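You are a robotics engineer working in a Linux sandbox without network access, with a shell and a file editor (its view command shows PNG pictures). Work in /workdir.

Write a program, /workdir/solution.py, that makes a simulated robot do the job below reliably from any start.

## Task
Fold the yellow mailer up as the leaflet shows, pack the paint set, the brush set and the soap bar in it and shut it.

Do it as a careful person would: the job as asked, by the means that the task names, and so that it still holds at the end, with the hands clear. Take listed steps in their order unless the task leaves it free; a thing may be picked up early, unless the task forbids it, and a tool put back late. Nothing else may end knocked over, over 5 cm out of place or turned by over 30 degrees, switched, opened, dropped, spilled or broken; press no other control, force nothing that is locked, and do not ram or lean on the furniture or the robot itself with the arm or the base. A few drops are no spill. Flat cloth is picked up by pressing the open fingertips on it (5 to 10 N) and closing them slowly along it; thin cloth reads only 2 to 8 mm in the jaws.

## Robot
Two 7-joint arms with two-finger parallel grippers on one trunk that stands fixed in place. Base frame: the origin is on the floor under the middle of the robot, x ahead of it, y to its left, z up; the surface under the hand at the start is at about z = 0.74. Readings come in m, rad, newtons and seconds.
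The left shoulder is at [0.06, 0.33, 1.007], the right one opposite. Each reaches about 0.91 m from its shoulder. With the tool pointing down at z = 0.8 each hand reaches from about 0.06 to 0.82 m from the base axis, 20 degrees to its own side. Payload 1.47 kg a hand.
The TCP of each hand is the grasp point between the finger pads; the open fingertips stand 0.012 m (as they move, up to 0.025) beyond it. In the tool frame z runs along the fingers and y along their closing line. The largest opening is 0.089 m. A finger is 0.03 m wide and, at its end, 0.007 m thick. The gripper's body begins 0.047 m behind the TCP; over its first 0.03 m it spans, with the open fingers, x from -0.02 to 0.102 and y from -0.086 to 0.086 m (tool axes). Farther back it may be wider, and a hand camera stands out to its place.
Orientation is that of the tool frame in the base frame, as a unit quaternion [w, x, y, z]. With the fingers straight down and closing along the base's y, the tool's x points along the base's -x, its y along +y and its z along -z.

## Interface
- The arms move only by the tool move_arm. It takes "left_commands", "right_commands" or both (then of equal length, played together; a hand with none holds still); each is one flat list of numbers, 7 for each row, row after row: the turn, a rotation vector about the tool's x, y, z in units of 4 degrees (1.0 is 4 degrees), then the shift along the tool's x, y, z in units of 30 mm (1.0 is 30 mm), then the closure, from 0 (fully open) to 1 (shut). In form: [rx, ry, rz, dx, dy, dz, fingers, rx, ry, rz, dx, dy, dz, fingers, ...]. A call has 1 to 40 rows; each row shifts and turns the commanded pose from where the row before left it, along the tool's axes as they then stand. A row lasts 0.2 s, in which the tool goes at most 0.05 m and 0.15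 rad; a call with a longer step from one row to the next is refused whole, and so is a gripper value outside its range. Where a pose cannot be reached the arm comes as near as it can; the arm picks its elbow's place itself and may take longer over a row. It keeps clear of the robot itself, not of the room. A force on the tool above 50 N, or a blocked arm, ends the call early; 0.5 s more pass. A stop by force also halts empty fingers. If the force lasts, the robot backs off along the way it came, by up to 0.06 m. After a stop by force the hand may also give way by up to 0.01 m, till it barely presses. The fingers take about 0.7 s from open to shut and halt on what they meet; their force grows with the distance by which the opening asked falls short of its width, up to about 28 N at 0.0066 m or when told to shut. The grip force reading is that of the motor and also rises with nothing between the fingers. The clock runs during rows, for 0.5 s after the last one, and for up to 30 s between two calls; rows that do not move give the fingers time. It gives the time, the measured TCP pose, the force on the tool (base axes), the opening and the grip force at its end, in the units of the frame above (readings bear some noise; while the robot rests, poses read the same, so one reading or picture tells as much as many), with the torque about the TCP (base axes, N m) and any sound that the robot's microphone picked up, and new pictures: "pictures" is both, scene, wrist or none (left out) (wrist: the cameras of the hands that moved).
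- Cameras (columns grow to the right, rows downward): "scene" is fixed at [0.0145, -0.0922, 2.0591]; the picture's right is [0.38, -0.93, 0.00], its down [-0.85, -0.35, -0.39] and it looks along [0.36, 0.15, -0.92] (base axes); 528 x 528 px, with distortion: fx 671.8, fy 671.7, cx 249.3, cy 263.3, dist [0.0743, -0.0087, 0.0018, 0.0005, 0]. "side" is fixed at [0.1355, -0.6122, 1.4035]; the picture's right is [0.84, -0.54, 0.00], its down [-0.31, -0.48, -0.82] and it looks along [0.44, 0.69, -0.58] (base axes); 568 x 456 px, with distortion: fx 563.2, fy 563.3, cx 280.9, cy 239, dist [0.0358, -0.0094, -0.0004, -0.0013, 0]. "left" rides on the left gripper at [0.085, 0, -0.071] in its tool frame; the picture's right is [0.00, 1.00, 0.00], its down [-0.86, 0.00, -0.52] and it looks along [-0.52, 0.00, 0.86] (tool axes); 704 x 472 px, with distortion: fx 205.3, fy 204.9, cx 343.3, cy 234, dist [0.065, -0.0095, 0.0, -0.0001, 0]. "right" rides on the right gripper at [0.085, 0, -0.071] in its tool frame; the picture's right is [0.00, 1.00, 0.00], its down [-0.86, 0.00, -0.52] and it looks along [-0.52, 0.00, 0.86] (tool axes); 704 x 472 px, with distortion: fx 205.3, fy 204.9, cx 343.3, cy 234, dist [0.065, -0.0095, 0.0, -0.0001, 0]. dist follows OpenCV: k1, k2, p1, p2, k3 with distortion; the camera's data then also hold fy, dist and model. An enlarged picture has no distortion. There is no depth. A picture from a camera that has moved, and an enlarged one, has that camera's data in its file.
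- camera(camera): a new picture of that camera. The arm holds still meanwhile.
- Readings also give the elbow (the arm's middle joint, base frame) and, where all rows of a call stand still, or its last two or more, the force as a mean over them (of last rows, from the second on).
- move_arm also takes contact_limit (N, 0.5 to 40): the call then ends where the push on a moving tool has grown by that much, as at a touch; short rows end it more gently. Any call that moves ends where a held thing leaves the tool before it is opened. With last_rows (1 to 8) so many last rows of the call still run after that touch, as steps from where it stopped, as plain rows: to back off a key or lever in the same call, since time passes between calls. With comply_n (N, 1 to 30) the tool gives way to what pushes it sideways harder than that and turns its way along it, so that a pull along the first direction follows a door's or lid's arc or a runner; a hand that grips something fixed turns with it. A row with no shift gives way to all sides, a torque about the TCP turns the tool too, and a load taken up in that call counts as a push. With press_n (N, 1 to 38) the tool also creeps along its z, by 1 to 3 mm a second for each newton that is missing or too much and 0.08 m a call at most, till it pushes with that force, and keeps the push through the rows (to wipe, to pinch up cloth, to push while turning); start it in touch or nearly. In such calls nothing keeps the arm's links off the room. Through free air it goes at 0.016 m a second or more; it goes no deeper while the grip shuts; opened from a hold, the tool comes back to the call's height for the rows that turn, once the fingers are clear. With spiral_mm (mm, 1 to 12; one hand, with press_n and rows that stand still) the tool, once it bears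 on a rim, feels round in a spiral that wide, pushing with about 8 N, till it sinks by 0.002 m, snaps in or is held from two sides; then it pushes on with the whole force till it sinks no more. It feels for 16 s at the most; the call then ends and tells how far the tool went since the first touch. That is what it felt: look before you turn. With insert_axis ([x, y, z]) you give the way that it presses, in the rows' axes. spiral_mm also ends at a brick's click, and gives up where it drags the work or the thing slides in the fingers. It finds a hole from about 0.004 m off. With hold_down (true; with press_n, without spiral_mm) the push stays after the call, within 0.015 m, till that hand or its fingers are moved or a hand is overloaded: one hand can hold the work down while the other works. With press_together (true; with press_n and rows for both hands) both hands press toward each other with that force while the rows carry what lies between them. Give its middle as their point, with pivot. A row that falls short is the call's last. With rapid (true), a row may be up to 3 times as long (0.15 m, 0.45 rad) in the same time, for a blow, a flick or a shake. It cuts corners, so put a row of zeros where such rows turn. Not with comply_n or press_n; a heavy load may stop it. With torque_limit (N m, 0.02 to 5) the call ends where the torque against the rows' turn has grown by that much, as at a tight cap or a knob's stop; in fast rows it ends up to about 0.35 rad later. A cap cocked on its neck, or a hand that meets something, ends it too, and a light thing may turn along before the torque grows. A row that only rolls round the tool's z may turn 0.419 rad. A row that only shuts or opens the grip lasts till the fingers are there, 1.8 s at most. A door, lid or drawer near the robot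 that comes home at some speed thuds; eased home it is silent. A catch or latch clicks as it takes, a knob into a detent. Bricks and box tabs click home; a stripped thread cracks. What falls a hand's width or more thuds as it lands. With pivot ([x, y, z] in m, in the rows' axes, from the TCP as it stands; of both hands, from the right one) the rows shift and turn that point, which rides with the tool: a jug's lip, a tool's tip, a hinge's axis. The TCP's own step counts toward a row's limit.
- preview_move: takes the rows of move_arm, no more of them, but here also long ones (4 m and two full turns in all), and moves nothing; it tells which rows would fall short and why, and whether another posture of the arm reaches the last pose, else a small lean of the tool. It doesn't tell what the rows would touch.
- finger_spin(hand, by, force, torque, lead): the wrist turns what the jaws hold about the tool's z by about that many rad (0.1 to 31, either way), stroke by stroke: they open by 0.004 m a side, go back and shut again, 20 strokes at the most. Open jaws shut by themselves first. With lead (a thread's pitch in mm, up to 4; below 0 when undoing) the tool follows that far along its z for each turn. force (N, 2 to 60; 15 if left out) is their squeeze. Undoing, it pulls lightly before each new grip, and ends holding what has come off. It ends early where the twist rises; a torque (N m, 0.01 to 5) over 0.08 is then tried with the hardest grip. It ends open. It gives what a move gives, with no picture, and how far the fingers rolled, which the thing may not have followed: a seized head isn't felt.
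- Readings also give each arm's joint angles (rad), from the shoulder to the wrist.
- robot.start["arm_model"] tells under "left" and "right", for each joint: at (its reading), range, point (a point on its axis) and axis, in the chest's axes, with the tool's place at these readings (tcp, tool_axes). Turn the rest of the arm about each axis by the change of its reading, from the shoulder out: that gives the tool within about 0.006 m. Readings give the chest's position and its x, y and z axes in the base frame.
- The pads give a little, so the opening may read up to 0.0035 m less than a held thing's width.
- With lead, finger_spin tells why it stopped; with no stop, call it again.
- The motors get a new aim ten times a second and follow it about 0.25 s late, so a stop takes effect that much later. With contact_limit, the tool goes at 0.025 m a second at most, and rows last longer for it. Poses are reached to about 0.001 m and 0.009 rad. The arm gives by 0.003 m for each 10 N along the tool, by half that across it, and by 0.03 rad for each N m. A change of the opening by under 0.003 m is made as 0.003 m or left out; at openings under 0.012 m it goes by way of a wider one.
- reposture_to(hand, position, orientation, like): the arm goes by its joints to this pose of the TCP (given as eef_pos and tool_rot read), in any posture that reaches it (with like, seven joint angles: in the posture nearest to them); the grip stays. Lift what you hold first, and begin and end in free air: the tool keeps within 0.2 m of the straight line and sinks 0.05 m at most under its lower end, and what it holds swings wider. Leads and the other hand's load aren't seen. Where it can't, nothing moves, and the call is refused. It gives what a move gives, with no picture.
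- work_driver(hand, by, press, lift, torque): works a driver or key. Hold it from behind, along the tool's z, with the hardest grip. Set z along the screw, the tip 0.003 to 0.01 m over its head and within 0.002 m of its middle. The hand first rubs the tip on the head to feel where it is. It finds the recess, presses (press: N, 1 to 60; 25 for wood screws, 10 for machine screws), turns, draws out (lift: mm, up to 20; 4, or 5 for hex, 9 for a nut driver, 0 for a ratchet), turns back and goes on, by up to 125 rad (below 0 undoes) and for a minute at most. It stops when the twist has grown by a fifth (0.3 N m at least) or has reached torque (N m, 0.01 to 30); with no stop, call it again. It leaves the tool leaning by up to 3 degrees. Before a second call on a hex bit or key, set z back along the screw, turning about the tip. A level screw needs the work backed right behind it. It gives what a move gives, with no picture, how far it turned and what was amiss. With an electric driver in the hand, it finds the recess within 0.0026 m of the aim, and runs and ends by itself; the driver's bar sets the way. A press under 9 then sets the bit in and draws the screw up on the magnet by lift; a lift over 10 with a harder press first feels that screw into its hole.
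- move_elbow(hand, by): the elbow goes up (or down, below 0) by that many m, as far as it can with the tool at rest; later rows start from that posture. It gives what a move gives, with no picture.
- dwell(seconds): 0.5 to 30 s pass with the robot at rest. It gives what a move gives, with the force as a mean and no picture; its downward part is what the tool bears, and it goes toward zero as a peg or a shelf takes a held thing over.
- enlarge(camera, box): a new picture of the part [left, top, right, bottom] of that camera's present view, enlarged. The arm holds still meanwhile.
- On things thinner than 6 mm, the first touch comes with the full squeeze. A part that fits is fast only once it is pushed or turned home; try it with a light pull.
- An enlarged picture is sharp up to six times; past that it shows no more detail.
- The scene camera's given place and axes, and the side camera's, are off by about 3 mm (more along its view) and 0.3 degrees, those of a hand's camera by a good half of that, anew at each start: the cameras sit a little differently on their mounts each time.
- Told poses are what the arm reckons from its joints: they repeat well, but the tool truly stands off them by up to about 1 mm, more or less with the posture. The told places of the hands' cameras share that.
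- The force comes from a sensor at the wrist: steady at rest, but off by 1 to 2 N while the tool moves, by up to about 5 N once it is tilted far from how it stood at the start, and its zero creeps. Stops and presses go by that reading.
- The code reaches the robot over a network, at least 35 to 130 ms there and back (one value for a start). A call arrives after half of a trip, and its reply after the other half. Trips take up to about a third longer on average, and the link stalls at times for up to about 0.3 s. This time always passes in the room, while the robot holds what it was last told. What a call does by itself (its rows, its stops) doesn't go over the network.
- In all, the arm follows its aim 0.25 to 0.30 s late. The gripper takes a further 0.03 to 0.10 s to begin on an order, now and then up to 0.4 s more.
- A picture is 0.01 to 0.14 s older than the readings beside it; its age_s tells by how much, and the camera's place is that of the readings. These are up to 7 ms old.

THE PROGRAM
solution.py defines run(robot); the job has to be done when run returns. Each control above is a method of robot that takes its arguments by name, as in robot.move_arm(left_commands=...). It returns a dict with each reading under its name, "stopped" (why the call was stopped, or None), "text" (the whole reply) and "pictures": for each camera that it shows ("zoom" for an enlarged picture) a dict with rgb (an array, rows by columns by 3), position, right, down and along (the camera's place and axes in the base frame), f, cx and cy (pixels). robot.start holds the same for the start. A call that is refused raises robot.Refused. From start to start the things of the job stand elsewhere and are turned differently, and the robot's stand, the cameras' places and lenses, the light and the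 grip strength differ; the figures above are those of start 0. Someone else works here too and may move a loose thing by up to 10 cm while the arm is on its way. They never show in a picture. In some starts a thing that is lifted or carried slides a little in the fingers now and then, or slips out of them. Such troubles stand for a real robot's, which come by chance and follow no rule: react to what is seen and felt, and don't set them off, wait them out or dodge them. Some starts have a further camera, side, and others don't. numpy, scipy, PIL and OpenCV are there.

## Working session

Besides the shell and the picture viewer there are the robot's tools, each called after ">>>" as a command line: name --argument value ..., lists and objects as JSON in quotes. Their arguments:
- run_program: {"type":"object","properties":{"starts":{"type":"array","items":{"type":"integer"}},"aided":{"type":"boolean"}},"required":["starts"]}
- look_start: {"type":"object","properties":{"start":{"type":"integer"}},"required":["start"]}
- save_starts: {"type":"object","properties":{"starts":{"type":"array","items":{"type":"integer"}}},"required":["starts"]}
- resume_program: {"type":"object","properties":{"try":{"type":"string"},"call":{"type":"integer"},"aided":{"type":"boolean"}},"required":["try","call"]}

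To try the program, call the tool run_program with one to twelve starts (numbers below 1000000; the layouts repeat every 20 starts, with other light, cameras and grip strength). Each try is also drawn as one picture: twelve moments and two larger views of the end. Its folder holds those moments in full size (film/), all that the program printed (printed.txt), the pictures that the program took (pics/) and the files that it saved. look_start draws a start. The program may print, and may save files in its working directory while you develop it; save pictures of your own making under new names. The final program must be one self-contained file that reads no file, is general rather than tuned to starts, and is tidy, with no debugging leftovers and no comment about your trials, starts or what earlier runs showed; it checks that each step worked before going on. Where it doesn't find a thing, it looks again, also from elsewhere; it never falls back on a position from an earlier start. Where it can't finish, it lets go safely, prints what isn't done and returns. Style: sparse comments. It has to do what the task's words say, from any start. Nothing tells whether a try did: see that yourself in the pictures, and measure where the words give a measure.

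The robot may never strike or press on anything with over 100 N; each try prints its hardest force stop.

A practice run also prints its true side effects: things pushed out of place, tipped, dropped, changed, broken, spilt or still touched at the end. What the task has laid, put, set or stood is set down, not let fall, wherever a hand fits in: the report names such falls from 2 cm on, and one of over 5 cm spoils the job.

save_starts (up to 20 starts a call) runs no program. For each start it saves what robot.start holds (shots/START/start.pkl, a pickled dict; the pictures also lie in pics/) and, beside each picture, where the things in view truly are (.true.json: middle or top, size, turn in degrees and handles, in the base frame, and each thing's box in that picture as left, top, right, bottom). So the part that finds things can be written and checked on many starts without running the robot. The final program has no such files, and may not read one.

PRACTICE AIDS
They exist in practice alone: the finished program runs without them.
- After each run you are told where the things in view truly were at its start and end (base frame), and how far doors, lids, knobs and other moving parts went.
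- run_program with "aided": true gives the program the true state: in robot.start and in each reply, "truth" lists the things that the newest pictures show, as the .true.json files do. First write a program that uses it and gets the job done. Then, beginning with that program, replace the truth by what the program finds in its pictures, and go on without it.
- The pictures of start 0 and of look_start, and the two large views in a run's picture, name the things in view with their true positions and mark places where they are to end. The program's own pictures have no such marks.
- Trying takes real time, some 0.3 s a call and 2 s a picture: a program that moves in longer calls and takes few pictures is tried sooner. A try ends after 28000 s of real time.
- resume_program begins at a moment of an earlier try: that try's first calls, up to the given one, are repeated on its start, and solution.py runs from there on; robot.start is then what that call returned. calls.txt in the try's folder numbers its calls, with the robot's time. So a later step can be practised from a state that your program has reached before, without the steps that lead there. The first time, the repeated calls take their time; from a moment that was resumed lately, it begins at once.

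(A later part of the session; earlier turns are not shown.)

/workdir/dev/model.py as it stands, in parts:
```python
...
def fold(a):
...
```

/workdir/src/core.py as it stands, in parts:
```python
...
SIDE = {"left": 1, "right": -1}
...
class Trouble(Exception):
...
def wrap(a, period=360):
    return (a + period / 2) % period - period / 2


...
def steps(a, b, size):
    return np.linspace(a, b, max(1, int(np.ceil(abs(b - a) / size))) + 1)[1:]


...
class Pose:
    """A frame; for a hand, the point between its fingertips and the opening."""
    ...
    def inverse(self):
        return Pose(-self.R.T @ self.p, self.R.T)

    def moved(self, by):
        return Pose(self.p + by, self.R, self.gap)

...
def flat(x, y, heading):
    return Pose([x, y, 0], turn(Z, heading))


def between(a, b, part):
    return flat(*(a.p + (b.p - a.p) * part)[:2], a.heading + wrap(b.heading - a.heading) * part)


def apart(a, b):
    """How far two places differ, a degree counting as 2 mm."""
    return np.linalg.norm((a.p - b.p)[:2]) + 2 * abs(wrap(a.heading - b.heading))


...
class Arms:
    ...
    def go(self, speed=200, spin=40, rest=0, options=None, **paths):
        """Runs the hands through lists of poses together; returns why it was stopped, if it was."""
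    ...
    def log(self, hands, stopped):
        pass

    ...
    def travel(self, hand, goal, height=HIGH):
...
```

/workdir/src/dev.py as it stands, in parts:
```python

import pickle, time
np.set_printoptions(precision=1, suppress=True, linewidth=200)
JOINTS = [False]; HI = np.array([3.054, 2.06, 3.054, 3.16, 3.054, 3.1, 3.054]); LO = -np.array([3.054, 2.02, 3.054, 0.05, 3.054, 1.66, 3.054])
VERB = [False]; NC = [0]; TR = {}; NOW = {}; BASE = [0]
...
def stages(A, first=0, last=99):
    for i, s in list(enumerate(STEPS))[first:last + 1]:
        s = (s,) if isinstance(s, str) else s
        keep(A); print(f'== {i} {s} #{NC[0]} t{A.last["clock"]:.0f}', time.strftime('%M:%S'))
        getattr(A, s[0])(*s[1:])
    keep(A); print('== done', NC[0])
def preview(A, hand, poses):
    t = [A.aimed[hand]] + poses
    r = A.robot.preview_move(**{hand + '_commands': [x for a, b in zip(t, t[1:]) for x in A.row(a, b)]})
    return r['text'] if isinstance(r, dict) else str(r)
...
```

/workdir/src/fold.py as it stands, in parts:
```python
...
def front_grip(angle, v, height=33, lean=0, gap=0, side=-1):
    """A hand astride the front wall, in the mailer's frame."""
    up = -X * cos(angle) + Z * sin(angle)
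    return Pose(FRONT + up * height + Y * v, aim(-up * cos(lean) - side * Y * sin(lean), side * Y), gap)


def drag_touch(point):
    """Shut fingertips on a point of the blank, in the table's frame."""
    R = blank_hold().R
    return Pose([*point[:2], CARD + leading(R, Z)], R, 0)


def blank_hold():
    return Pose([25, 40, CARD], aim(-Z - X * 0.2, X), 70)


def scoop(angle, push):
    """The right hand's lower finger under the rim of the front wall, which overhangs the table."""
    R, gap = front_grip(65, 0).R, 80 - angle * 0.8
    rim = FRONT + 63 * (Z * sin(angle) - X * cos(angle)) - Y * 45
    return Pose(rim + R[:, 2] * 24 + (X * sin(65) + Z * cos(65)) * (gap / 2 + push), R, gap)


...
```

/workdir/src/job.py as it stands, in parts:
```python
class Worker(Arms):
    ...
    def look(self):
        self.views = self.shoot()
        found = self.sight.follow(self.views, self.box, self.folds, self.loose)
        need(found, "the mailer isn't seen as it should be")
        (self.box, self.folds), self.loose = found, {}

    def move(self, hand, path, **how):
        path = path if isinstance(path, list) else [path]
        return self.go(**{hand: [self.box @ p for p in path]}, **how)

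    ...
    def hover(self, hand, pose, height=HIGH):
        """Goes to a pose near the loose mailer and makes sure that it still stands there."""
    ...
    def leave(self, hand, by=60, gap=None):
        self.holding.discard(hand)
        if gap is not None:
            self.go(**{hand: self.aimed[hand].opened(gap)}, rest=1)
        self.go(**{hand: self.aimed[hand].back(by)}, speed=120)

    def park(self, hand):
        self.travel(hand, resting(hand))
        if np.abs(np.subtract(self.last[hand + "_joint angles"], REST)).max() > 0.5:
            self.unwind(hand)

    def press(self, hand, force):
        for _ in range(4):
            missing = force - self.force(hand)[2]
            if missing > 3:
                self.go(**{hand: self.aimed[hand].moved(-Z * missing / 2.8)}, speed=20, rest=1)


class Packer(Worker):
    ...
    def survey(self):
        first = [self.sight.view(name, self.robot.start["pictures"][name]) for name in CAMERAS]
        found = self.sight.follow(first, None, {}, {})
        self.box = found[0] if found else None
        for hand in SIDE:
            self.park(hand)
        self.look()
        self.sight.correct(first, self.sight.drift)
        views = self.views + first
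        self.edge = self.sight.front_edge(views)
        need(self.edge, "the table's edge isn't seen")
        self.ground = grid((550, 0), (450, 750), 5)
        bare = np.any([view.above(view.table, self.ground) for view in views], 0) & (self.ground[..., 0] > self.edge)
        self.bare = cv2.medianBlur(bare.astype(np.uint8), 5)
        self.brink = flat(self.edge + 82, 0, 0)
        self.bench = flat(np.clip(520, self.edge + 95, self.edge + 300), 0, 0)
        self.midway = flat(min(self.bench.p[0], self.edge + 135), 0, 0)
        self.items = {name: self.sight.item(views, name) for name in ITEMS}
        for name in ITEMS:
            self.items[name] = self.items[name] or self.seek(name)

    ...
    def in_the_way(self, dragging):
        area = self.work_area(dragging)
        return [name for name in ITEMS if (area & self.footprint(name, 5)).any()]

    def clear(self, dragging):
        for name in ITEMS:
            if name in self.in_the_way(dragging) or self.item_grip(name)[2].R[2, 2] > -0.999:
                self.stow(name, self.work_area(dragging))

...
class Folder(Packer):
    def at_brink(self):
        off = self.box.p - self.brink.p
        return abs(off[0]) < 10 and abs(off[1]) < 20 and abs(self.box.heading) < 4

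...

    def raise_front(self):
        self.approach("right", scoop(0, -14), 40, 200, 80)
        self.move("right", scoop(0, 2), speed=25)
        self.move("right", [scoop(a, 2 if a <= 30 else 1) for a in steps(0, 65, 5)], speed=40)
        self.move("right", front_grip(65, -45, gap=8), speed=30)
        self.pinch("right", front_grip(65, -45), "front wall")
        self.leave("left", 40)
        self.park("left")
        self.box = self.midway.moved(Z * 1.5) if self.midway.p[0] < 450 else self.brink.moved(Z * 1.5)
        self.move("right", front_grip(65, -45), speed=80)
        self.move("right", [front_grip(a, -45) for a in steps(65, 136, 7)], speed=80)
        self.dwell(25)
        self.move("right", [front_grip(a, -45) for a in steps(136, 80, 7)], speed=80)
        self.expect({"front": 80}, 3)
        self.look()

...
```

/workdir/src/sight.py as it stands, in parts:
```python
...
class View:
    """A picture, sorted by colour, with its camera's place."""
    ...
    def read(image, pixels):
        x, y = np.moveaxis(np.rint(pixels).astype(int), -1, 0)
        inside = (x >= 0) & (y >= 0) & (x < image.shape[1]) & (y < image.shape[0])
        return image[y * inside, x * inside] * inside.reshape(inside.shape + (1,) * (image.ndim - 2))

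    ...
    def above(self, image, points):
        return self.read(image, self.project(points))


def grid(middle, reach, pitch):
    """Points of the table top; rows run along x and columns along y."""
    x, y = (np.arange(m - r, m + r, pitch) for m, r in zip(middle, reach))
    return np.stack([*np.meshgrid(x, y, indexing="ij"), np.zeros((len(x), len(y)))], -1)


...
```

View /tmp/a.png

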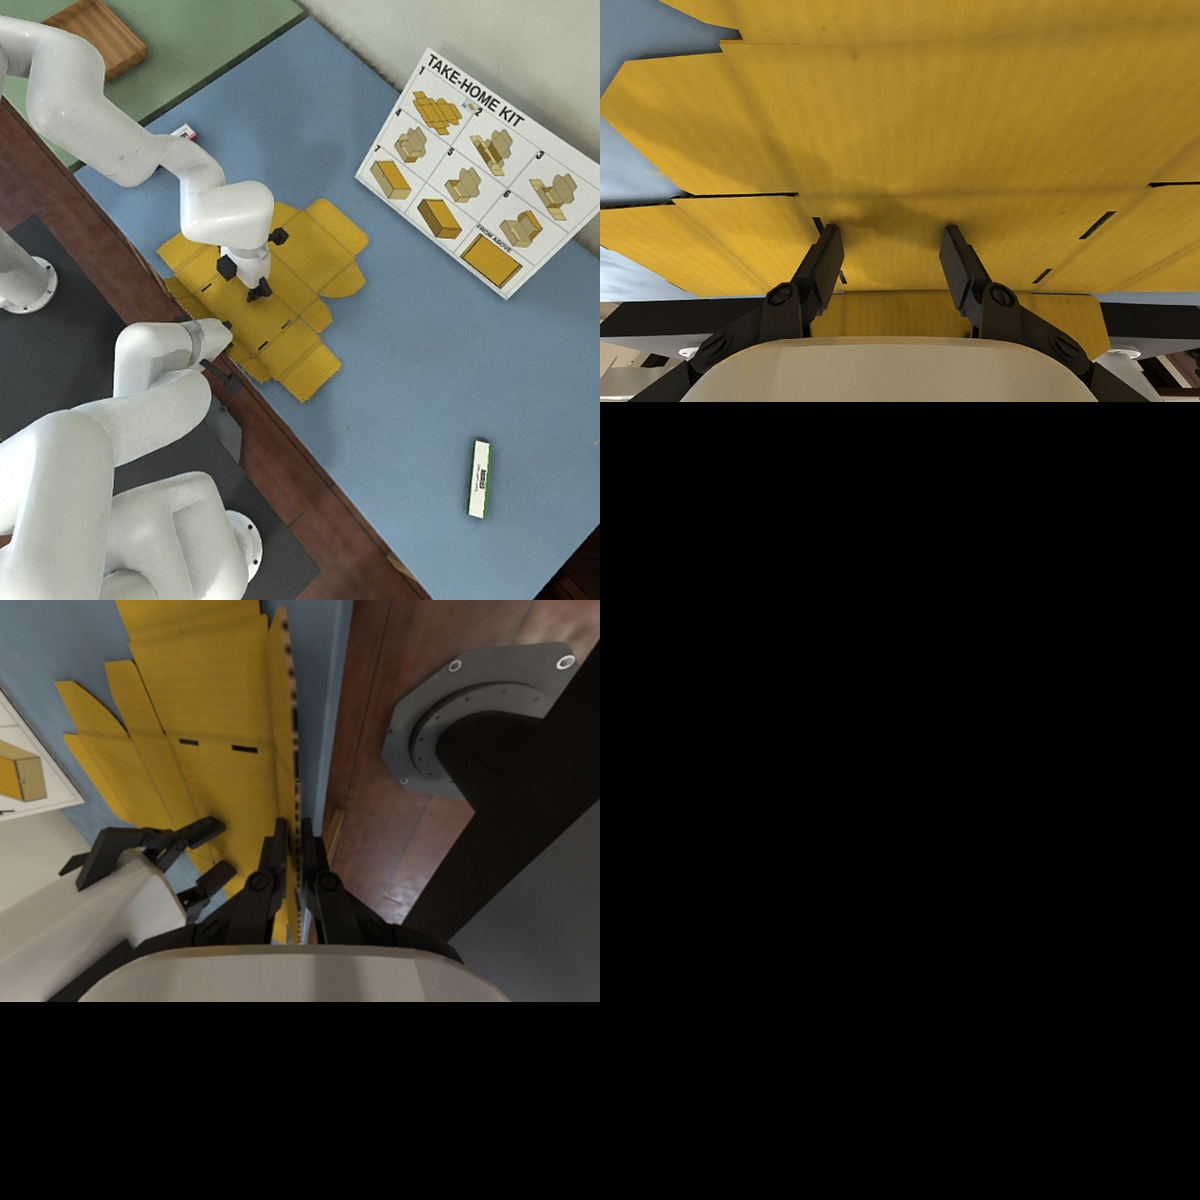

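```bash
cd /workdir && ./mk <<'E'
def trial(A):
    stages(A, 0, 0)
    if A.edge > 240:
        stages(A, 1, 1); A.note('held', 'left'); VERB[0] = True
        return stages(A, 2, 2)
    A.travel('right', Pose([280, -45, 100], front_grip(65, 0).R, 80))
    for tilt, lean in ((65, 0), (80, 0), (90, 0), (50, 0), (65, -20)):
        for gap in (80, 30):
            out = []
            for z in (10, 0, -10, -25):
                xs = np.arange(260, 150, -4)
                t = preview(A, 'right', [Pose([x, -45, z], front_grip(tilt, 0, lean=lean).R, gap) for x in xs])
                m = re.search(r'row (\d+)', t)
                out.append((z, int(xs[int(m[1]) - 1]) if m else None, 'body' in t))
            print(tilt, lean, gap, out)
E
```

```text
(no output)
```

>>> run_program --starts '[18,6,9]' --aided true

```text
start 18: the program ran to its end; ended at 25 s after 47 calls; force stops 0; side effects: none; picture: runs/050_start18/film.png
truly, at the start (base frame, m): yellow mailer middle [0.354, 0.093, 0.741], turned -93.0 degrees; paint set middle [0.39, 0.465, 0.749], turned 149.0 degrees; yellow mailer inside top [0.358, 0.093, 0.743], turned -93.0 degrees; brush set middle [0.336, -0.245, 0.748], turned -72.0 degrees; soap bar middle [0.651, 0.383, 0.749], turned 110.0 degrees; yellow mailer right back ear middle [0.44, -0.028, 0.741], turned to 0.0 degrees (shut 90.0, open 0.0); yellow mailer left inner wall middle [0.363, 0.287, 0.741], turned to 0.0 degrees (shut 90.0, open 0.0); yellow mailer right lid wing middle [0.534, -0.021, 0.741], turned to 0.0 degrees (shut 90.0, open 0.0); yellow mailer left wall top middle [0.362, 0.253, 0.741], turned to 0.0 degrees (shut 90.0, open 0.0); yellow mailer right outer wall middle [0.348, -0.032, 0.741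], turned to 0.0 degrees (shut 90.0, open 0.0); yellow mailer back wall middle [0.447, 0.089, 0.741], turned to -0.0 degrees (shut 90.0, open 0.0); yellow mailer right wall top middle [0.346, -0.066, 0.741], turned to 0.0 degrees (shut 90.0, open 0.0); yellow mailer left outer wall middle [0.36, 0.218, 0.741], turned to 0.0 degrees (shut 90.0, open 0.0); yellow mailer lid middle [0.538, 0.084, 0.741], turned to -0.0 degrees (shut 90.0, open 0.0); yellow mailer right inner wall middle [0.344, -0.101, 0.741], turned to 0.0 degrees (shut 90.0, open 0.0); yellow mailer left back ear middle [0.451, 0.206, 0.741], turned to 0.0 degrees (shut 90.0, open 0.0)
truly, at the end (base frame, m): yellow mailer middle [0.354, 0.093, 0.741], turned -93.0 degrees; paint set middle [0.39, 0.465, 0.749], turned 149.0 degrees; yellow mailer inside top [0.358, 0.093, 0.743], turned -93.0 degrees; brush set middle [0.336, -0.245, 0.748], turned -72.0 degrees; soap bar middle [0.651, 0.383, 0.749], turned 110.0 degrees; yellow mailer right front ear middle [0.257, -0.019, 0.741], turned to -0.0 degrees (shut 90.0, open 0.0); yellow mailer right outer wall middle [0.348, -0.032, 0.741], turned to 0.0 degrees (shut 90.0, open 0.0); yellow mailer right wall top middle [0.346, -0.066, 0.741], turned to 0.0 degrees (shut 90.0, open 0.0); yellow mailer right inner wall middle [0.344, -0.101, 0.741], turned to 0.0 degrees (shut 90.0, open 0.0); yellow mailer front wall middle [0.261, 0.098, 0.741], turned to 0.0 degrees (shut 90.0, open 0.0); yellow mailer right back ear middle [0.44, -0.028, 0.741], turned to 0.0 degrees (shut 90.0, open 0.0); yellow mailer back wall middle [0.447, 0.089, 0.741], turned to -0.0 degrees (shut 90.0, open 0.0); yellow mailer left front ear middle [0.268, 0.215, 0.741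], turned to -0.0 degrees (shut 90.0, open 0.0); yellow mailer right lid wing middle [0.534, -0.021, 0.741], turned to 0.0 degrees (shut 90.0, open 0.0); yellow mailer left inner wall middle [0.363, 0.287, 0.741], turned to 0.0 degrees (shut 90.0, open 0.0); yellow mailer left outer wall middle [0.36, 0.218, 0.741], turned to 0.0 degrees (shut 90.0, open 0.0)
truly, parts that move: yellow mailer right back ear turns from 90 (shut) to 0 (open) degrees: 0 at the start, 0 to 0 on the way, 0 at the end; yellow mailer left inner wall turns from 90 (shut) to 0 (open) degrees: 0 at the start, 0 to 0 on the way, 0 at the end; yellow mailer right lid wing turns from 90 (shut) to 0 (open) degrees: 0 at the start, 0 to 0 on the way, 0 at the end; yellow mailer left wall top turns from 90 (shut) to 0 (open) degrees: 0 at the start, 0 to 0 on the way, 0 at the end; yellow mailer right outer wall turns from 90 (shut) to 0 (open) degrees: 0 at the start, 0 to 0 on the way, 0 at the end; yellow mailer back wall turns from 90 (shut) to 0 (open) degrees: -0 at the start, -0 to -0 on the way, -0 at the end; yellow mailer right wall top turns from 90 (shut) to 0 (open) degrees: 0 at the start, 0 to 0 on the way, 0 at the end; yellow mailer left outer wall turns from 90 (shut) to 0 (open) degrees: 0 at the start, 0 to 0 on the way, 0 at the end
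== 0 ('survey',) #0 t0 57:41
 #2 reposture left [ 0.1 -0.3 -0.5  2.3  0.4  1.4  1.1]
  look #6 0.97 [352.6  93.1  -2.8] err [-1.4  0.1  0.2]  
== done 6
65 0 80 [(10, 216, True), (0, 220, True), (-10, 224, True), (-25, 256, True)]
65 0 30 [(10, 216, True), (0, 220, True), (-10, 224, True), (-25, 244, True)]
80 0 80 [(10, 204, True), (0, 216, True), (-10, 216, True), (-25, 220, True)]
80 0 30 [(10, None, False), (0, 208, True), (-10, 216, True), (-25, 220, True)]
90 0 80 [(10, None, False), (0, 208, True), (-10, 216, True), (-25, 216, True)]
90 0 30 [(10, None, False), (0, None, False), (-10, 208, True), (-25, 216, True)]
50 0 80 [(10, 224, True), (0, 256, True), (-10, 260, True), (-25, 260, True)]
50 0 30 [(10, 224, True), (0, 244, True), (-10, 260, True), (-25, 260, True)]
65 -20 80 [(10, 216, True), (0, 220, True), (-10, 236, True), (-25, 260, True)]
65 -20 30 [(10, 216, True), (0, 220, True), (-10, 224, True), (-25, 252, True)]

start 6: the program ran to its end; ended at 237 s after 123 calls; force stops 0; side effects: kit box front is still touched; picture: runs/050_start6/film.png
truly, at the start (base frame, m): yellow mailer middle [0.494, -0.164, 0.741], turned 3.0 degrees; paint set middle [0.519, 0.212, 0.749], turned 34.0 degrees; yellow mailer inside top [0.494, -0.16, 0.743], turned 3.0 degrees; brush set middle [0.481, -0.538, 0.748], turned -145.0 degrees; soap bar middle [0.384, 0.183, 0.749], turned -144.0 degrees; yellow mailer left lid wing middle [0.379, 0.016, 0.741], turned to 0.0 degrees (shut 90.0, open 0.0); yellow mailer left front ear middle [0.382, -0.262, 0.741], turned to -0.0 degrees (shut 90.0, open 0.0); yellow mailer tuck flap middle [0.48, 0.108, 0.741], turned to -0.0 degrees (shut 90.0, open 0.0); yellow mailer lid middle [0.484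, 0.02, 0.741], turned to -0.0 degrees (shut 90.0, open 0.0); yellow mailer front wall middle [0.499, -0.257, 0.741], turned to 0.0 degrees (shut 90.0, open 0.0); yellow mailer left outer wall middle [0.369, -0.171, 0.741], turned to -0.0 degrees (shut 90.0, open 0.0); yellow mailer left wall top middle [0.334, -0.172, 0.741], turned to 0.0 degrees (shut 90.0, open 0.0); yellow mailer left back ear middle [0.372, -0.079, 0.741], turned to 0.0 degrees (shut 90.0, open 0.0); yellow mailer left inner wall middle [0.3, -0.174, 0.741], turned to 0.0 degrees (shut 90.0, open 0.0); yellow mailer back wall middle [0.489, -0.071, 0.741], turned to -0.0 degrees (shut 90.0, open 0.0); yellow mailer right lid wing middle [0.59, 0.027, 0.741], turned to 0.0 degrees (shut 90.0, open 0.0)
truly, at the end (base frame, m): yellow mailer middle [0.414, -0.006, 0.744], turned -90.0 degrees; paint set middle [0.405, 0.41, 0.749], turned 0.0 degrees; yellow mailer inside top [0.418, -0.006, 0.745], turned -90.0 degrees; brush set middle [0.481, -0.538, 0.748], turned -145.0 degrees; soap bar middle [0.524, 0.41, 0.749], turned -180.0 degrees; yellow mailer front wall middle [0.347, -0.007, 0.776], turned to 78.3 degrees (shut 90.0, open 0.0); yellow mailer right front ear middle [0.348, -0.124, 0.775], turned to -0.3 degrees (shut 90.0, open 0.0); yellow mailer right outer wall middle [0.415, -0.131, 0.744], turned to 0.3 degrees (shut 90.0, open 0.0); yellow mailer right wall top middle [0.415, -0.166, 0.745], turned to 0.1 degrees (shut 90.0, open 0.0); yellow mailer left front ear middle [0.347, 0.111, 0.774], turned to -0.1 degrees (shut 90.0, open 0.0); yellow mailer back wall middle [0.507, -0.006, 0.742], turned to 0.9 degrees (shut 90.0, open 0.0); yellow mailer right inner wall middle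 [0.415, -0.201, 0.745], turned to 0.0 degrees (shut 90.0, open 0.0); yellow mailer left outer wall middle [0.414, 0.119, 0.743], turned to 0.4 degrees (shut 90.0, open 0.0); yellow mailer right back ear middle [0.506, -0.123, 0.743], turned to 0.3 degrees (shut 90.0, open 0.0); yellow mailer left wall top middle [0.413, 0.153, 0.743], turned to 0.0 degrees (shut 90.0, open 0.0); yellow mailer left back ear middle [0.505, 0.111, 0.742], turned to 0.5 degrees (shut 90.0, open 0.0)
truly, parts that move: yellow mailer left lid wing turns from 90 (shut) to 0 (open) degrees: 0 at the start, 0 to 0.1 on the way, 0.1 at the end; yellow mailer left front ear turns from 90 (shut) to 0 (open) degrees: -0 at the start, -0.1 to -0 on the way, -0.1 at the end; yellow mailer tuck flap turns from 90 (shut) to 0 (open) degrees: -0 at the start, -0 to -0 on the way, 0 at the end; yellow mailer lid turns from 90 (shut) to 0 (open) degrees: -0 at the start, -0 to -0 on the way, 0 at the end; yellow mailer front wall turns from 90 (shut) to 0 (open) degrees: 0 at the start, 0 to 133.9 on the way, 78.3 at the end; yellow mailer left outer wall turns from 90 (shut) to 0 (open) degrees: -0 at the start, -0 to 1.8 on the way, 0.4 at the end; yellow mailer left wall top turns from 90 (shut) to 0 (open) degrees: 0 at the start, 0 to 0 on the way, 0 at the end; yellow mailer left back ear turns from 90 (shut) to 0 (open) degrees: 0 at the start, 0 to 0.5 on the way, 0.5 at the end
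70.9  61.1   5.6] g0.0 F[ 4.  -2.2  8. ]
  look #53 0.96 [407.9 -25.6  30.2] err [-0.1  0.4  0.2]  
  look #61 0.94 [408.6 -25.5  30.3] err [0.6 0.5 0.3]  
   dragged #64 l [ 78.3 107.8   5.5] g0.0 F[-2.5 -0.2  6.8] r [-78.1 -48.    5.5] g0.0 F[ 2.9 -1.1  5.7]
  look #67 0.97 [389.7 -10.1  15.8] err [-0.3  0.9 -0.2]  
   dragged #68 l [ 66.1 101.4   5.6] g0.0 F[-1.   1.3  7. ] r [-95.9 -51.5   5.5] g0.0 F[ 3.5 -2.5  7.8]
  look #71 0.96 [379.4  -4.6   9.1] err [0.4 1.4 0.1]  
  look #79 0.87 [379.8  -5.2   9.2] err [0.8 0.8 0.2]  
   dragged #82 l [ 40.  110.5   5.6] g0.0 F[-1.5 -0.1  6.8] r [ -10.5 -104.1    5.7] g0.0 F[ 3.  -0.5  5. ]
  look #85 0.81 [375.4  -3.    6.5] err [1.4 1.  0.5]  
   dragged #86 l [ 39.1 109.2   5.6] g0.0 F[-0.5  1.1  6.6] r [ -27.2 -101.4    5.2] g0.0 F[ 3.4 -0.7  5.6]
  look #89 0.81 [371.   -1.6   4.1] err [1.  0.4 0.1]  
   dragged #90 l [ 38.5 108.9   5.5] g0.0 F[0.6 0.5 5.7] r [ -34.5 -100.7    5.5] g0.0 F[ 3.6 -1.1  6. ]
  look #93 0.85 [366.1  -0.2   2.1] err [0.1 0.8 0.1]  
   dragged #94 l [ 38.9 107.7   5.7] g0.0 F[-0.1  1.8  6.2] r [ -34.1 -101.8    5.3] g0.0 F[ 3.5 -1.6  6.5]
  look #97 0.89 [363.6   0.3   0.9] err [ 0.6  0.3 -0.1]  
  look #104 0.95 [363.1   0.6   0.6] err [ 1.1  0.6 -0.4]  
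== done 107
   held #107 l [26.2 37.5  5.3] g70.5 F[-1.3  0.9  9.3]
== 2 ('raise_front',) #107 t186 01:31
 #108 t189 r [254.8 -44.2  28.5] e[-0.9  1.3  1.1] a0.3 F[-0.2  0.3  0.2] g82.0 
 #109 t190 r [272.  -44.4  -8.2] e[-0.5  1.   0.6] a0.2 F[-0.2  0.3  0.3] g82.0 
 #110 t192 r [285.8 -44.7  -2.2] e[-1.5  0.5  0.5] a0.3 F[-3.5 -1.2  0.1] g80.0 
 #111 t195 r [297.1 -44.2  44. ] e[-2.1  0.7  0.9] a0.5 F[-4.4  0.1 -0.3] g29.3 
 #112 t197 r [288.  -44.3  32.1] e[-0.4  0.9  0.9] a0.5 F[-0.9  0.6  0. ] g10.0 
 #113 t198 r [288.9 -43.3  32.5] e[0.4 1.7 1.4] a0.9 F[2.6 2.  0.1] g3.2 
 #114 t199 l [395.   40.4  38.5] e[-0.5 -0.5  0.3] a0.2 F[-0.4 -0.7 -0.1] g69.3 stopped in row 2 (left hand): the held thing left the tool; the commanded pose is now the measured one
 #115 t200 l [395.1  41.1  38.5] e[-0.4  0.2  0.3] a0.1 F[-0.6 -0.6 -0.1] g69.3 
 #116 t204 l [400.3 370.  265.2] e[0.3 0.1 0.2] a0.3 F[-0.5  0.8 -0.3] g88.5 
 #117 t206 r [340.2 -43.4  34.3] e[0.2 1.5 1.6] a0.9 F[-0.1  0.3  0.7] g2.7 
 #118 t209 r [375.9 -43.6  27.7] e[-1.3  1.4  2.2] a0.5 F[0.1 0.  0.7] g2.7 
 #120 t236 r [346.9 -43.5  36.6] e[-1.1  1.4  1.5] a0.6 F[ 0.   0.4 -0.3] g2.7 
  look #123 0.94 [414.7  -6.6   0.3] err [ 0.7 -0.6  0.3] tilt 1 front:78
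== done 123

start 9: the program ran to its end; ended at 218 s after 107 calls; force stops 0; side effects: kit box front is still touched; picture: runs/050_start9/film.png
truly, at the start (base frame, m): yellow mailer middle [0.59, 0.009, 0.741], turned -129.0 degrees; paint set middle [0.59, 0.293, 0.749], turned 24.0 degrees; yellow mailer inside top [0.593, 0.006, 0.743], turned -129.0 degrees; brush set middle [0.58, -0.431, 0.748], turned 9.0 degrees; soap bar middle [0.772, 0.337, 0.749], turned 107.0 degrees; yellow mailer front wall middle [0.519, 0.068, 0.741], turned to 0.0 degrees (shut 90.0, open 0.0); yellow mailer right inner wall middle [0.467, -0.141, 0.741], turned to 0.0 degrees (shut 90.0, open 0.0); yellow mailer left front ear middle [0.594, 0.158, 0.741], turned to -0.0 degrees (shut 90.0, open 0.0); yellow mailer right wall top middle [0.489, -0.115, 0.741], turned to 0.0 degrees (shut 90.0, open 0.0); yellow mailer right outer wall middle [0.511, -0.088, 0.741], turned to 0.0 degrees (shut 90.0, open 0.0); yellow mailer right front ear middle [0.445, -0.023, 0.741], turned to -0.0 degrees (shut 90.0, open 0.0); yellow mailer right back ear middle [0.587, -0.14, 0.741], turned to 0.0 degrees (shut 90.0, open 0.0); yellow mailer left outer wall middle [0.67, 0.106, 0.741], turned to 0.0 degrees (shut 90.0, open 0.0); yellow mailer left wall top middle [0.692, 0.132, 0.741], turned to 0.0 degrees (shut 90.0, open 0.0); yellow mailer right lid wing middle [0.667, -0.19, 0.741], turned to 0.0 degrees (shut 90.0, open 0.0); yellow mailer left inner wall middle [0.714, 0.159, 0.741], turned to 0.0 degrees (shut 90.0, open 0.0)
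truly, at the end (base frame, m): yellow mailer middle [0.508, -0.008, 0.742], turned -90.0 degrees; paint set middle [0.523, 0.411, 0.749], turned 0.0 degrees; yellow mailer inside top [0.512, -0.008, 0.744], turned -90.0 degrees; brush set middle [0.58, -0.431, 0.748], turned 9.0 degrees; soap bar middle [0.772, 0.337, 0.749], turned 107.0 degrees; yellow mailer front wall middle [0.441, -0.008, 0.774], turned to 79.7 degrees (shut 90.0, open 0.0); yellow mailer right front ear middle [0.44, -0.125, 0.772], turned to -0.8 degrees (shut 90.0, open 0.0); yellow mailer right outer wall middle [0.507, -0.133, 0.742], turned to 0.4 degrees (shut 90.0, open 0.0); yellow mailer right wall top middle [0.507, -0.168, 0.743], turned to 0.0 degrees (shut 90.0, open 0.0); yellow mailer left front ear middle [0.442, 0.11, 0.773], turned to -0.7 degrees (shut 90.0, open 0.0); yellow mailer back wall middle [0.601, -0.009, 0.742], turned to 0.3 degrees (shut 90.0, open 0.0); yellow mailer right inner wall middle [0.507, -0.202, 0.743], turned to -0.0 degrees (shut 90.0, open 0.0); yellow mailer left outer wall middle [0.509, 0.117, 0.743], turned to 0.0 degrees (shut 90.0, open 0.0); yellow mailer right back ear middle [0.599, -0.126, 0.742], turned to 0.4 degrees (shut 90.0, open 0.0); yellow mailer left wall top middle [0.509, 0.152, 0.743], turned to 0.1 degrees (shut 90.0, open 0.0); yellow mailer left back ear middle [0.6, 0.109, 0.742], turned to 0.0 degrees (shut 90.0, open 0.0)
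truly, parts that move: yellow mailer front wall turns from 90 (shut) to 0 (open) degrees: 0 at the start, 0 to 134.7 on the way, 79.7 at the end; yellow mailer right inner wall turns from 90 (shut) to 0 (open) degrees: 0 at the start, 0 to 0 on the way, -0 at the end; yellow mailer left front ear turns from 90 (shut) to 0 (open) degrees: -0 at the start, -0.7 to -0 on the way, -0.7 at the end; yellow mailer right wall top turns from 90 (shut) to 0 (open) degrees: 0 at the start, 0 to 0 on the way, 0 at the end; yellow mailer right outer wall turns from 90 (shut) to 0 (open) degrees: 0 at the start, 0 to 0.4 on the way, 0.4 at the end; yellow mailer right front ear turns from 90 (shut) to 0 (open) degrees: -0 at the start, -0.8 to -0 on the way, -0.8 at the end; yellow mailer right back ear turns from 90 (shut) to 0 (open) degrees: 0 at the start, 0 to 0.4 on the way, 0.4 at the end; yellow mailer left outer wall turns from 90 (shut) to 0 (open) degrees: 0 at the start, 0 to 0.5 on the way, 0 at the end
ok #27 0.90 [563.5  13.  -26.7] err [ 0.5  1.  -0.7]  
  look #35 0.91 [562.7  12.5 -26.4] err [ 0.7 -0.5 -0.4]  
   dragged #38 l [-85.8  65.1   5.3] g0.0 F[3.  0.4 6.2] r [  57.  -106.9    6. ] g0.0 F[ 0.  -1.   5.3]
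  look #41 0.92 [544.8   8.8 -17.7] err [-0.2 -0.2  0.3]  
  look #49 0.89 [544.8   8.9 -17.7] err [ 0.8 -0.1  0.3]  
   dragged #52 l [-50.9  91.3   5.3] g0.0 F[ 2.7 -0.1  5.3] r [  48.3 -109.5    5.9] g0.0 F[ 0.1 -0.5  5.8]
  look #55 0.91 [530.8   5.1 -10.8] err [-0.2  0.1  0.2]  
   dragged #56 l [-66.2  86.9   5.3] g0.0 F[2.9 1.9 6.3] r [  46.7 -107.3    5.8] g0.0 F[ 0.6 -1.1  5.7]
  look #59 0.96 [521.1   2.4  -6.6] err [ 0.1 -0.6  0.4]  
   dragged #60 l [-73.5  84.8   5.3] g0.0 F[2.9 2.  7.5] r [  47.3 -105.6    5.9] g0.0 F[ 0.6 -1.8  5.9]
  look #63 0.90 [516.3   1.2  -4.3] err [ 0.3  0.2 -0.3]  
  look #71 0.95 [516.2   1.1  -4.1] err [ 0.2  0.1 -0.1]  
   dragged #74 l [ 12.8 112.4   5.2] g0.0 F[ 2.4 -0.7  4.8] r [  36.5 -111.     6. ] g0.0 F[-1.3 -1.3  5.2]
  look #77 0.97 [513.7   0.3  -2.2] err [ 0.7  0.3 -0.2]  
   dragged #78 l [  9.9 113.    5.3] g0.0 F[2.7 0.6 5.4] r [  34.5 -110.7    6. ] g0.0 F[ 0.3 -1.3  4.5]
  look #81 0.98 [511.1  -0.1  -1.2] err [ 0.1 -0.1 -0.2]  
  look #88 0.94 [510.6   0.3  -1.1] err [ 0.6  0.3 -0.1]  
== done 91
   held #91 l [26.2 39.5  5.7] g70.7 F[-3.3  0.7  9.7]
== 2 ('raise_front',) #91 t161 00:54
 #92 t166 r [402.2 -43.   40.4] e[ 0.5 -0.3 13. ] a0.1 F[1.  0.2 0.1] g81.9 stopped in row 13 (left hand): the held thing left the tool; the commanded pose is now the measured one
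 #93 t167 r [401.1 -43.2  27.2] e[-0.6 -0.5 -0.2] a0.1 F[0.9 0.2 0.1] g81.9 
 #94 t168 r [418.6 -42.9  -8.9] e[-0.   0.1 -0.1] a0.1 F[0.6 0.1 0.5] g81.9 
 #95 t170 r [432.5 -42.9  -2.3] e[-0.6  0.4 -0.2] a0.1 F[0.4 0.  0. ] g81.9 
 #96 t173 r [442.1 -44.2  42.2] e[-3.1 -0.7 -0.7] a0.5 F[-4.1 -1.2 -1.2] g28.7 
 #97 t174 r [436.  -42.4  31.9] e[1.4 1.  0.6] a0.8 F[3.9 1.9 0.2] g10.9 
 #98 t180 r [436.4 -42.5  32.1] e[1.7 0.8 1. ] a0.9 F[4.2 1.9 0.8] g3.6 
 #99 t182 l [546.3  39.7  43.4] e[1.9 0.1 5.1] a0.8 F[-0.5 -0.2 -0.2] g70.0 
 #100 t186 l [399.6 369.2 265.4] e[-0.4 -0.8  0.4] a0.2 F[-0.4 -0.4  0. ] g88.7 
 #101 t187 r [432.4 -45.   32.9] e[-0.4  0.   0.3] a0.4 F[ 1.3 -0.4  0.9] g2.7 
 #102 t190 r [469.8 -44.8  26.6] e[-0.3  0.3  1.1] a0.3 F[-2.3  0.8  0.8] g3.2 
 #104 t218 r [440.2 -45.4  35. ] e[-0.6 -0.4 -0.1] a0.3 F[ 0.8  0.1 -0.4] g2.7 
  look #107 0.95 [508.7  -8.1  -0.4] err [ 0.7 -0.1 -0.4]  front:80
== done 107
```

```bash
cd /workdir && cat /tmp/v.py | head -20; cat > /tmp/p.py <<'E'
import pickle
exec(open('/workdir/src/core.py').read()+open('/workdir/src/fold.py').read()+open('/workdir/src/sight.py').read())
ims=[]
for f,names in (('runs/048_start18/look_006.pkl',('scene',)),('runs/048_start18/look_030.pkl',('left',))):
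  d=pickle.load(open('/workdir/'+f,'rb'))
  for n in names:
    v=View(n,d['pictures'][n]); g=grid((220,0),(200,450),1); im=np.clip(v.above(v.rgb,g)*1.6,0,255).astype(np.uint8)[::-1,::-1].copy()
    for x in (150,175,200,224): cv2.line(im,(0,419-x),(60,419-x),(255,0,0)); cv2.line(im,(420,419-x),(440,419-x),(255,0,0))
    ims.append(im)
cv2.imwrite('/tmp/a.png',np.vstack(ims)[...,::-1])
E
python3 /tmp/p.py
```

```text
import pickle,json,time
exec(open('/workdir/src/core.py').read()+open('/workdir/src/fold.py').read()+open('/workdir/src/sight.py').read())
np.set_printoptions(precision=1,suppress=True,linewidth=200)
def start(s):
    st=pickle.load(open(f'/workdir/shots/{s}/start.pkl','rb')); T={}
    for c in ('scene','left','right','side'):
        for t in json.load(open(f'/workdir/shots/{s}/pics/000_{c}.true.json'))['things']: T[t['name']]=t
    return st,T
def tp(t,add=0): return flat(t['centre'][0]*1e3,t['centre'][1]*1e3,t['yaw']+add)
```

View /tmp/a.png

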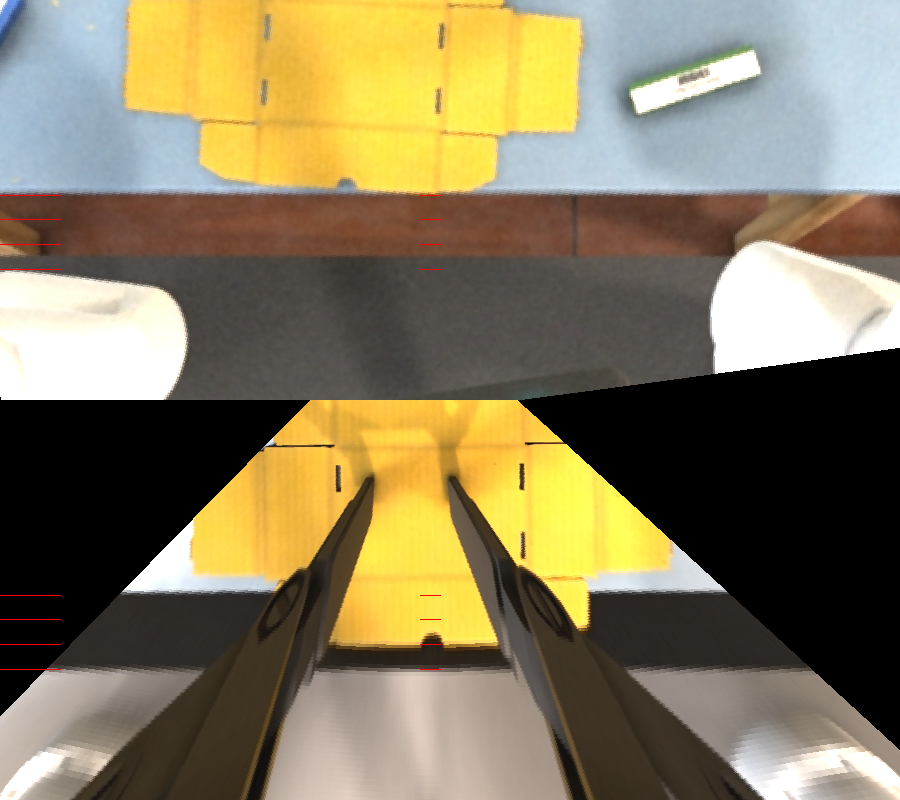

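```bash
cd /workdir && python3 - <<'E'
p='src/fold.py'; s=open(p).read()
s=s.replace("R, gap = front_grip(65, 0).R, 80 - angle * 0.8","R, gap = front_grip(65, 0).R, 88 - angle * 0.9")
s=s.replace('''def drag_touch(point):''','''def drag_spots(quarter):
    """Two points far apart on the blank, for the left and the right hand, after so many quarter turns."""
    spots = [(270, 0, 0), (-90, 0, 0)] if quarter % 2 else [(10, 190, 0), (10, -190, 0)]
    return dict(zip(SIDE, np.array(spots if quarter % 4 < 2 else spots[::-1], float)))


def drag_touch(point):''')
open(p,'w').write(s)
p='src/job.py'; s=open(p).read()
a=s.index('    def at_brink'); b=s.index('    def raise_front')
s=s[:a]+'''    def at_brink(self, slack=0):
        off = self.box.p - self.brink.p
        return abs(off[0]) < 4 + slack and abs(off[1]) < 15 + slack and abs(self.box.heading) < 3 + slack / 2

    def drag(self):
        """Slides and turns the blank toward the table's edge under the fingertips of both hands."""
        before, askew = self.box, wrap(self.box.heading, 90)
        twist = np.clip(-before.heading, -55 - askew, 55 - askew)
        goal = between(before, self.brink, -twist / before.heading if twist else 1)
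        first = spots = drag_spots(round(before.heading / 90))
        touch = lambda places, z: {hand: [drag_touch(place @ spots[hand]).moved(Z * z) for place in places] for hand in SIDE}
        for hand, poses in touch([before], 40).items():
            self.travel(hand, poses[0])
        self.look()
        if apart(before, self.box) > 15 or self.in_the_way(True):
            return
        self.go(**touch([self.box], 6), speed=80)
        self.go(**touch([self.box], -4.5), speed=25, rest=1)
        for _ in range(5):
            way = apart(self.box, goal)
            self.go(**touch([between(self.box, goal, t) for t in steps(0, 1 + 2 / (way + 5), 40 / (way + 1))], -4.5), speed=80, rest=1)
            self.note("dragged", *SIDE)
            self.box = goal
            self.look()
            spots = {hand: self.box.inverse() @ self.aimed[hand].p for hand in SIDE}
            near = self.at_brink() if apart(goal, self.brink) < 1 else apart(self.box, goal) < 30
            if near or max(np.linalg.norm((spots[hand] - first[hand])[:2]) for hand in SIDE) > 35:
                break
        self.go(**{hand: self.aimed[hand].moved(Z * 60) for hand in SIDE}, speed=120)

    def bring_to_edge(self):
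        """Brings the blank's front wall over the table's edge; the left hand ends up holding the blank down."""
        for _ in range(10):
            self.clear(True)
            if not self.at_brink():
                self.drag()
                for hand in SIDE:
                    self.park(hand)
                if not self.at_brink():
                    continue
            self.hover("left", blank_hold().moved(Z * 40))
            self.move("left", blank_hold().moved(Z * 6), speed=80)
            self.move("left", blank_hold().moved(-Z * 3.5), speed=25, rest=1)
            self.press("left", 18)
            self.look()
            if self.at_brink(4):
                return
            self.leave("left", 40)
        raise Trouble("the mailer can't be brought to the table's edge")

'''+s[b:]
s=s.replace("self.brink = flat(self.edge + 82, 0, 0)","self.brink = flat(max(self.edge + 82, 323), 0, 0)")
s=s.replace("scoop(0, -14), 40, 200, 80","scoop(0, -9), 40, 200, 80")
open(p,'w').write(s)
p='src/dev.py'; s=open(p).read()
s=s.replace("import pickle, time\n","import pickle, time, builtins\n_LOG = open('log.txt', 'w', buffering=1)\ndef print(*a, **k):\n    builtins.print(*a, **k, file=_LOG)\n    if str(a[0]).startswith(('TROUBLE', '== done', 'Not done')): builtins.print(*a, **k)\n")
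open(p,'w').write(s)
E
cat > dev/log <<'E'
#!/bin/bash
# log [RUN[:START]]
cd /workdir; r=${1%%:*}; s='*'; [[ $1 == *:* ]] && s=${1##*:}
[ -z "$r" ] && r=$(ls runs | tail -1 | cut -c1-3)
for d in runs/${r}_start$s; do echo "#### $d"; cat $d/log.txt 2>/dev/null || cat $d/printed.txt; done
E
echo "def trial(A): stages(A)" | ./mk
```

```text
(no output)
```

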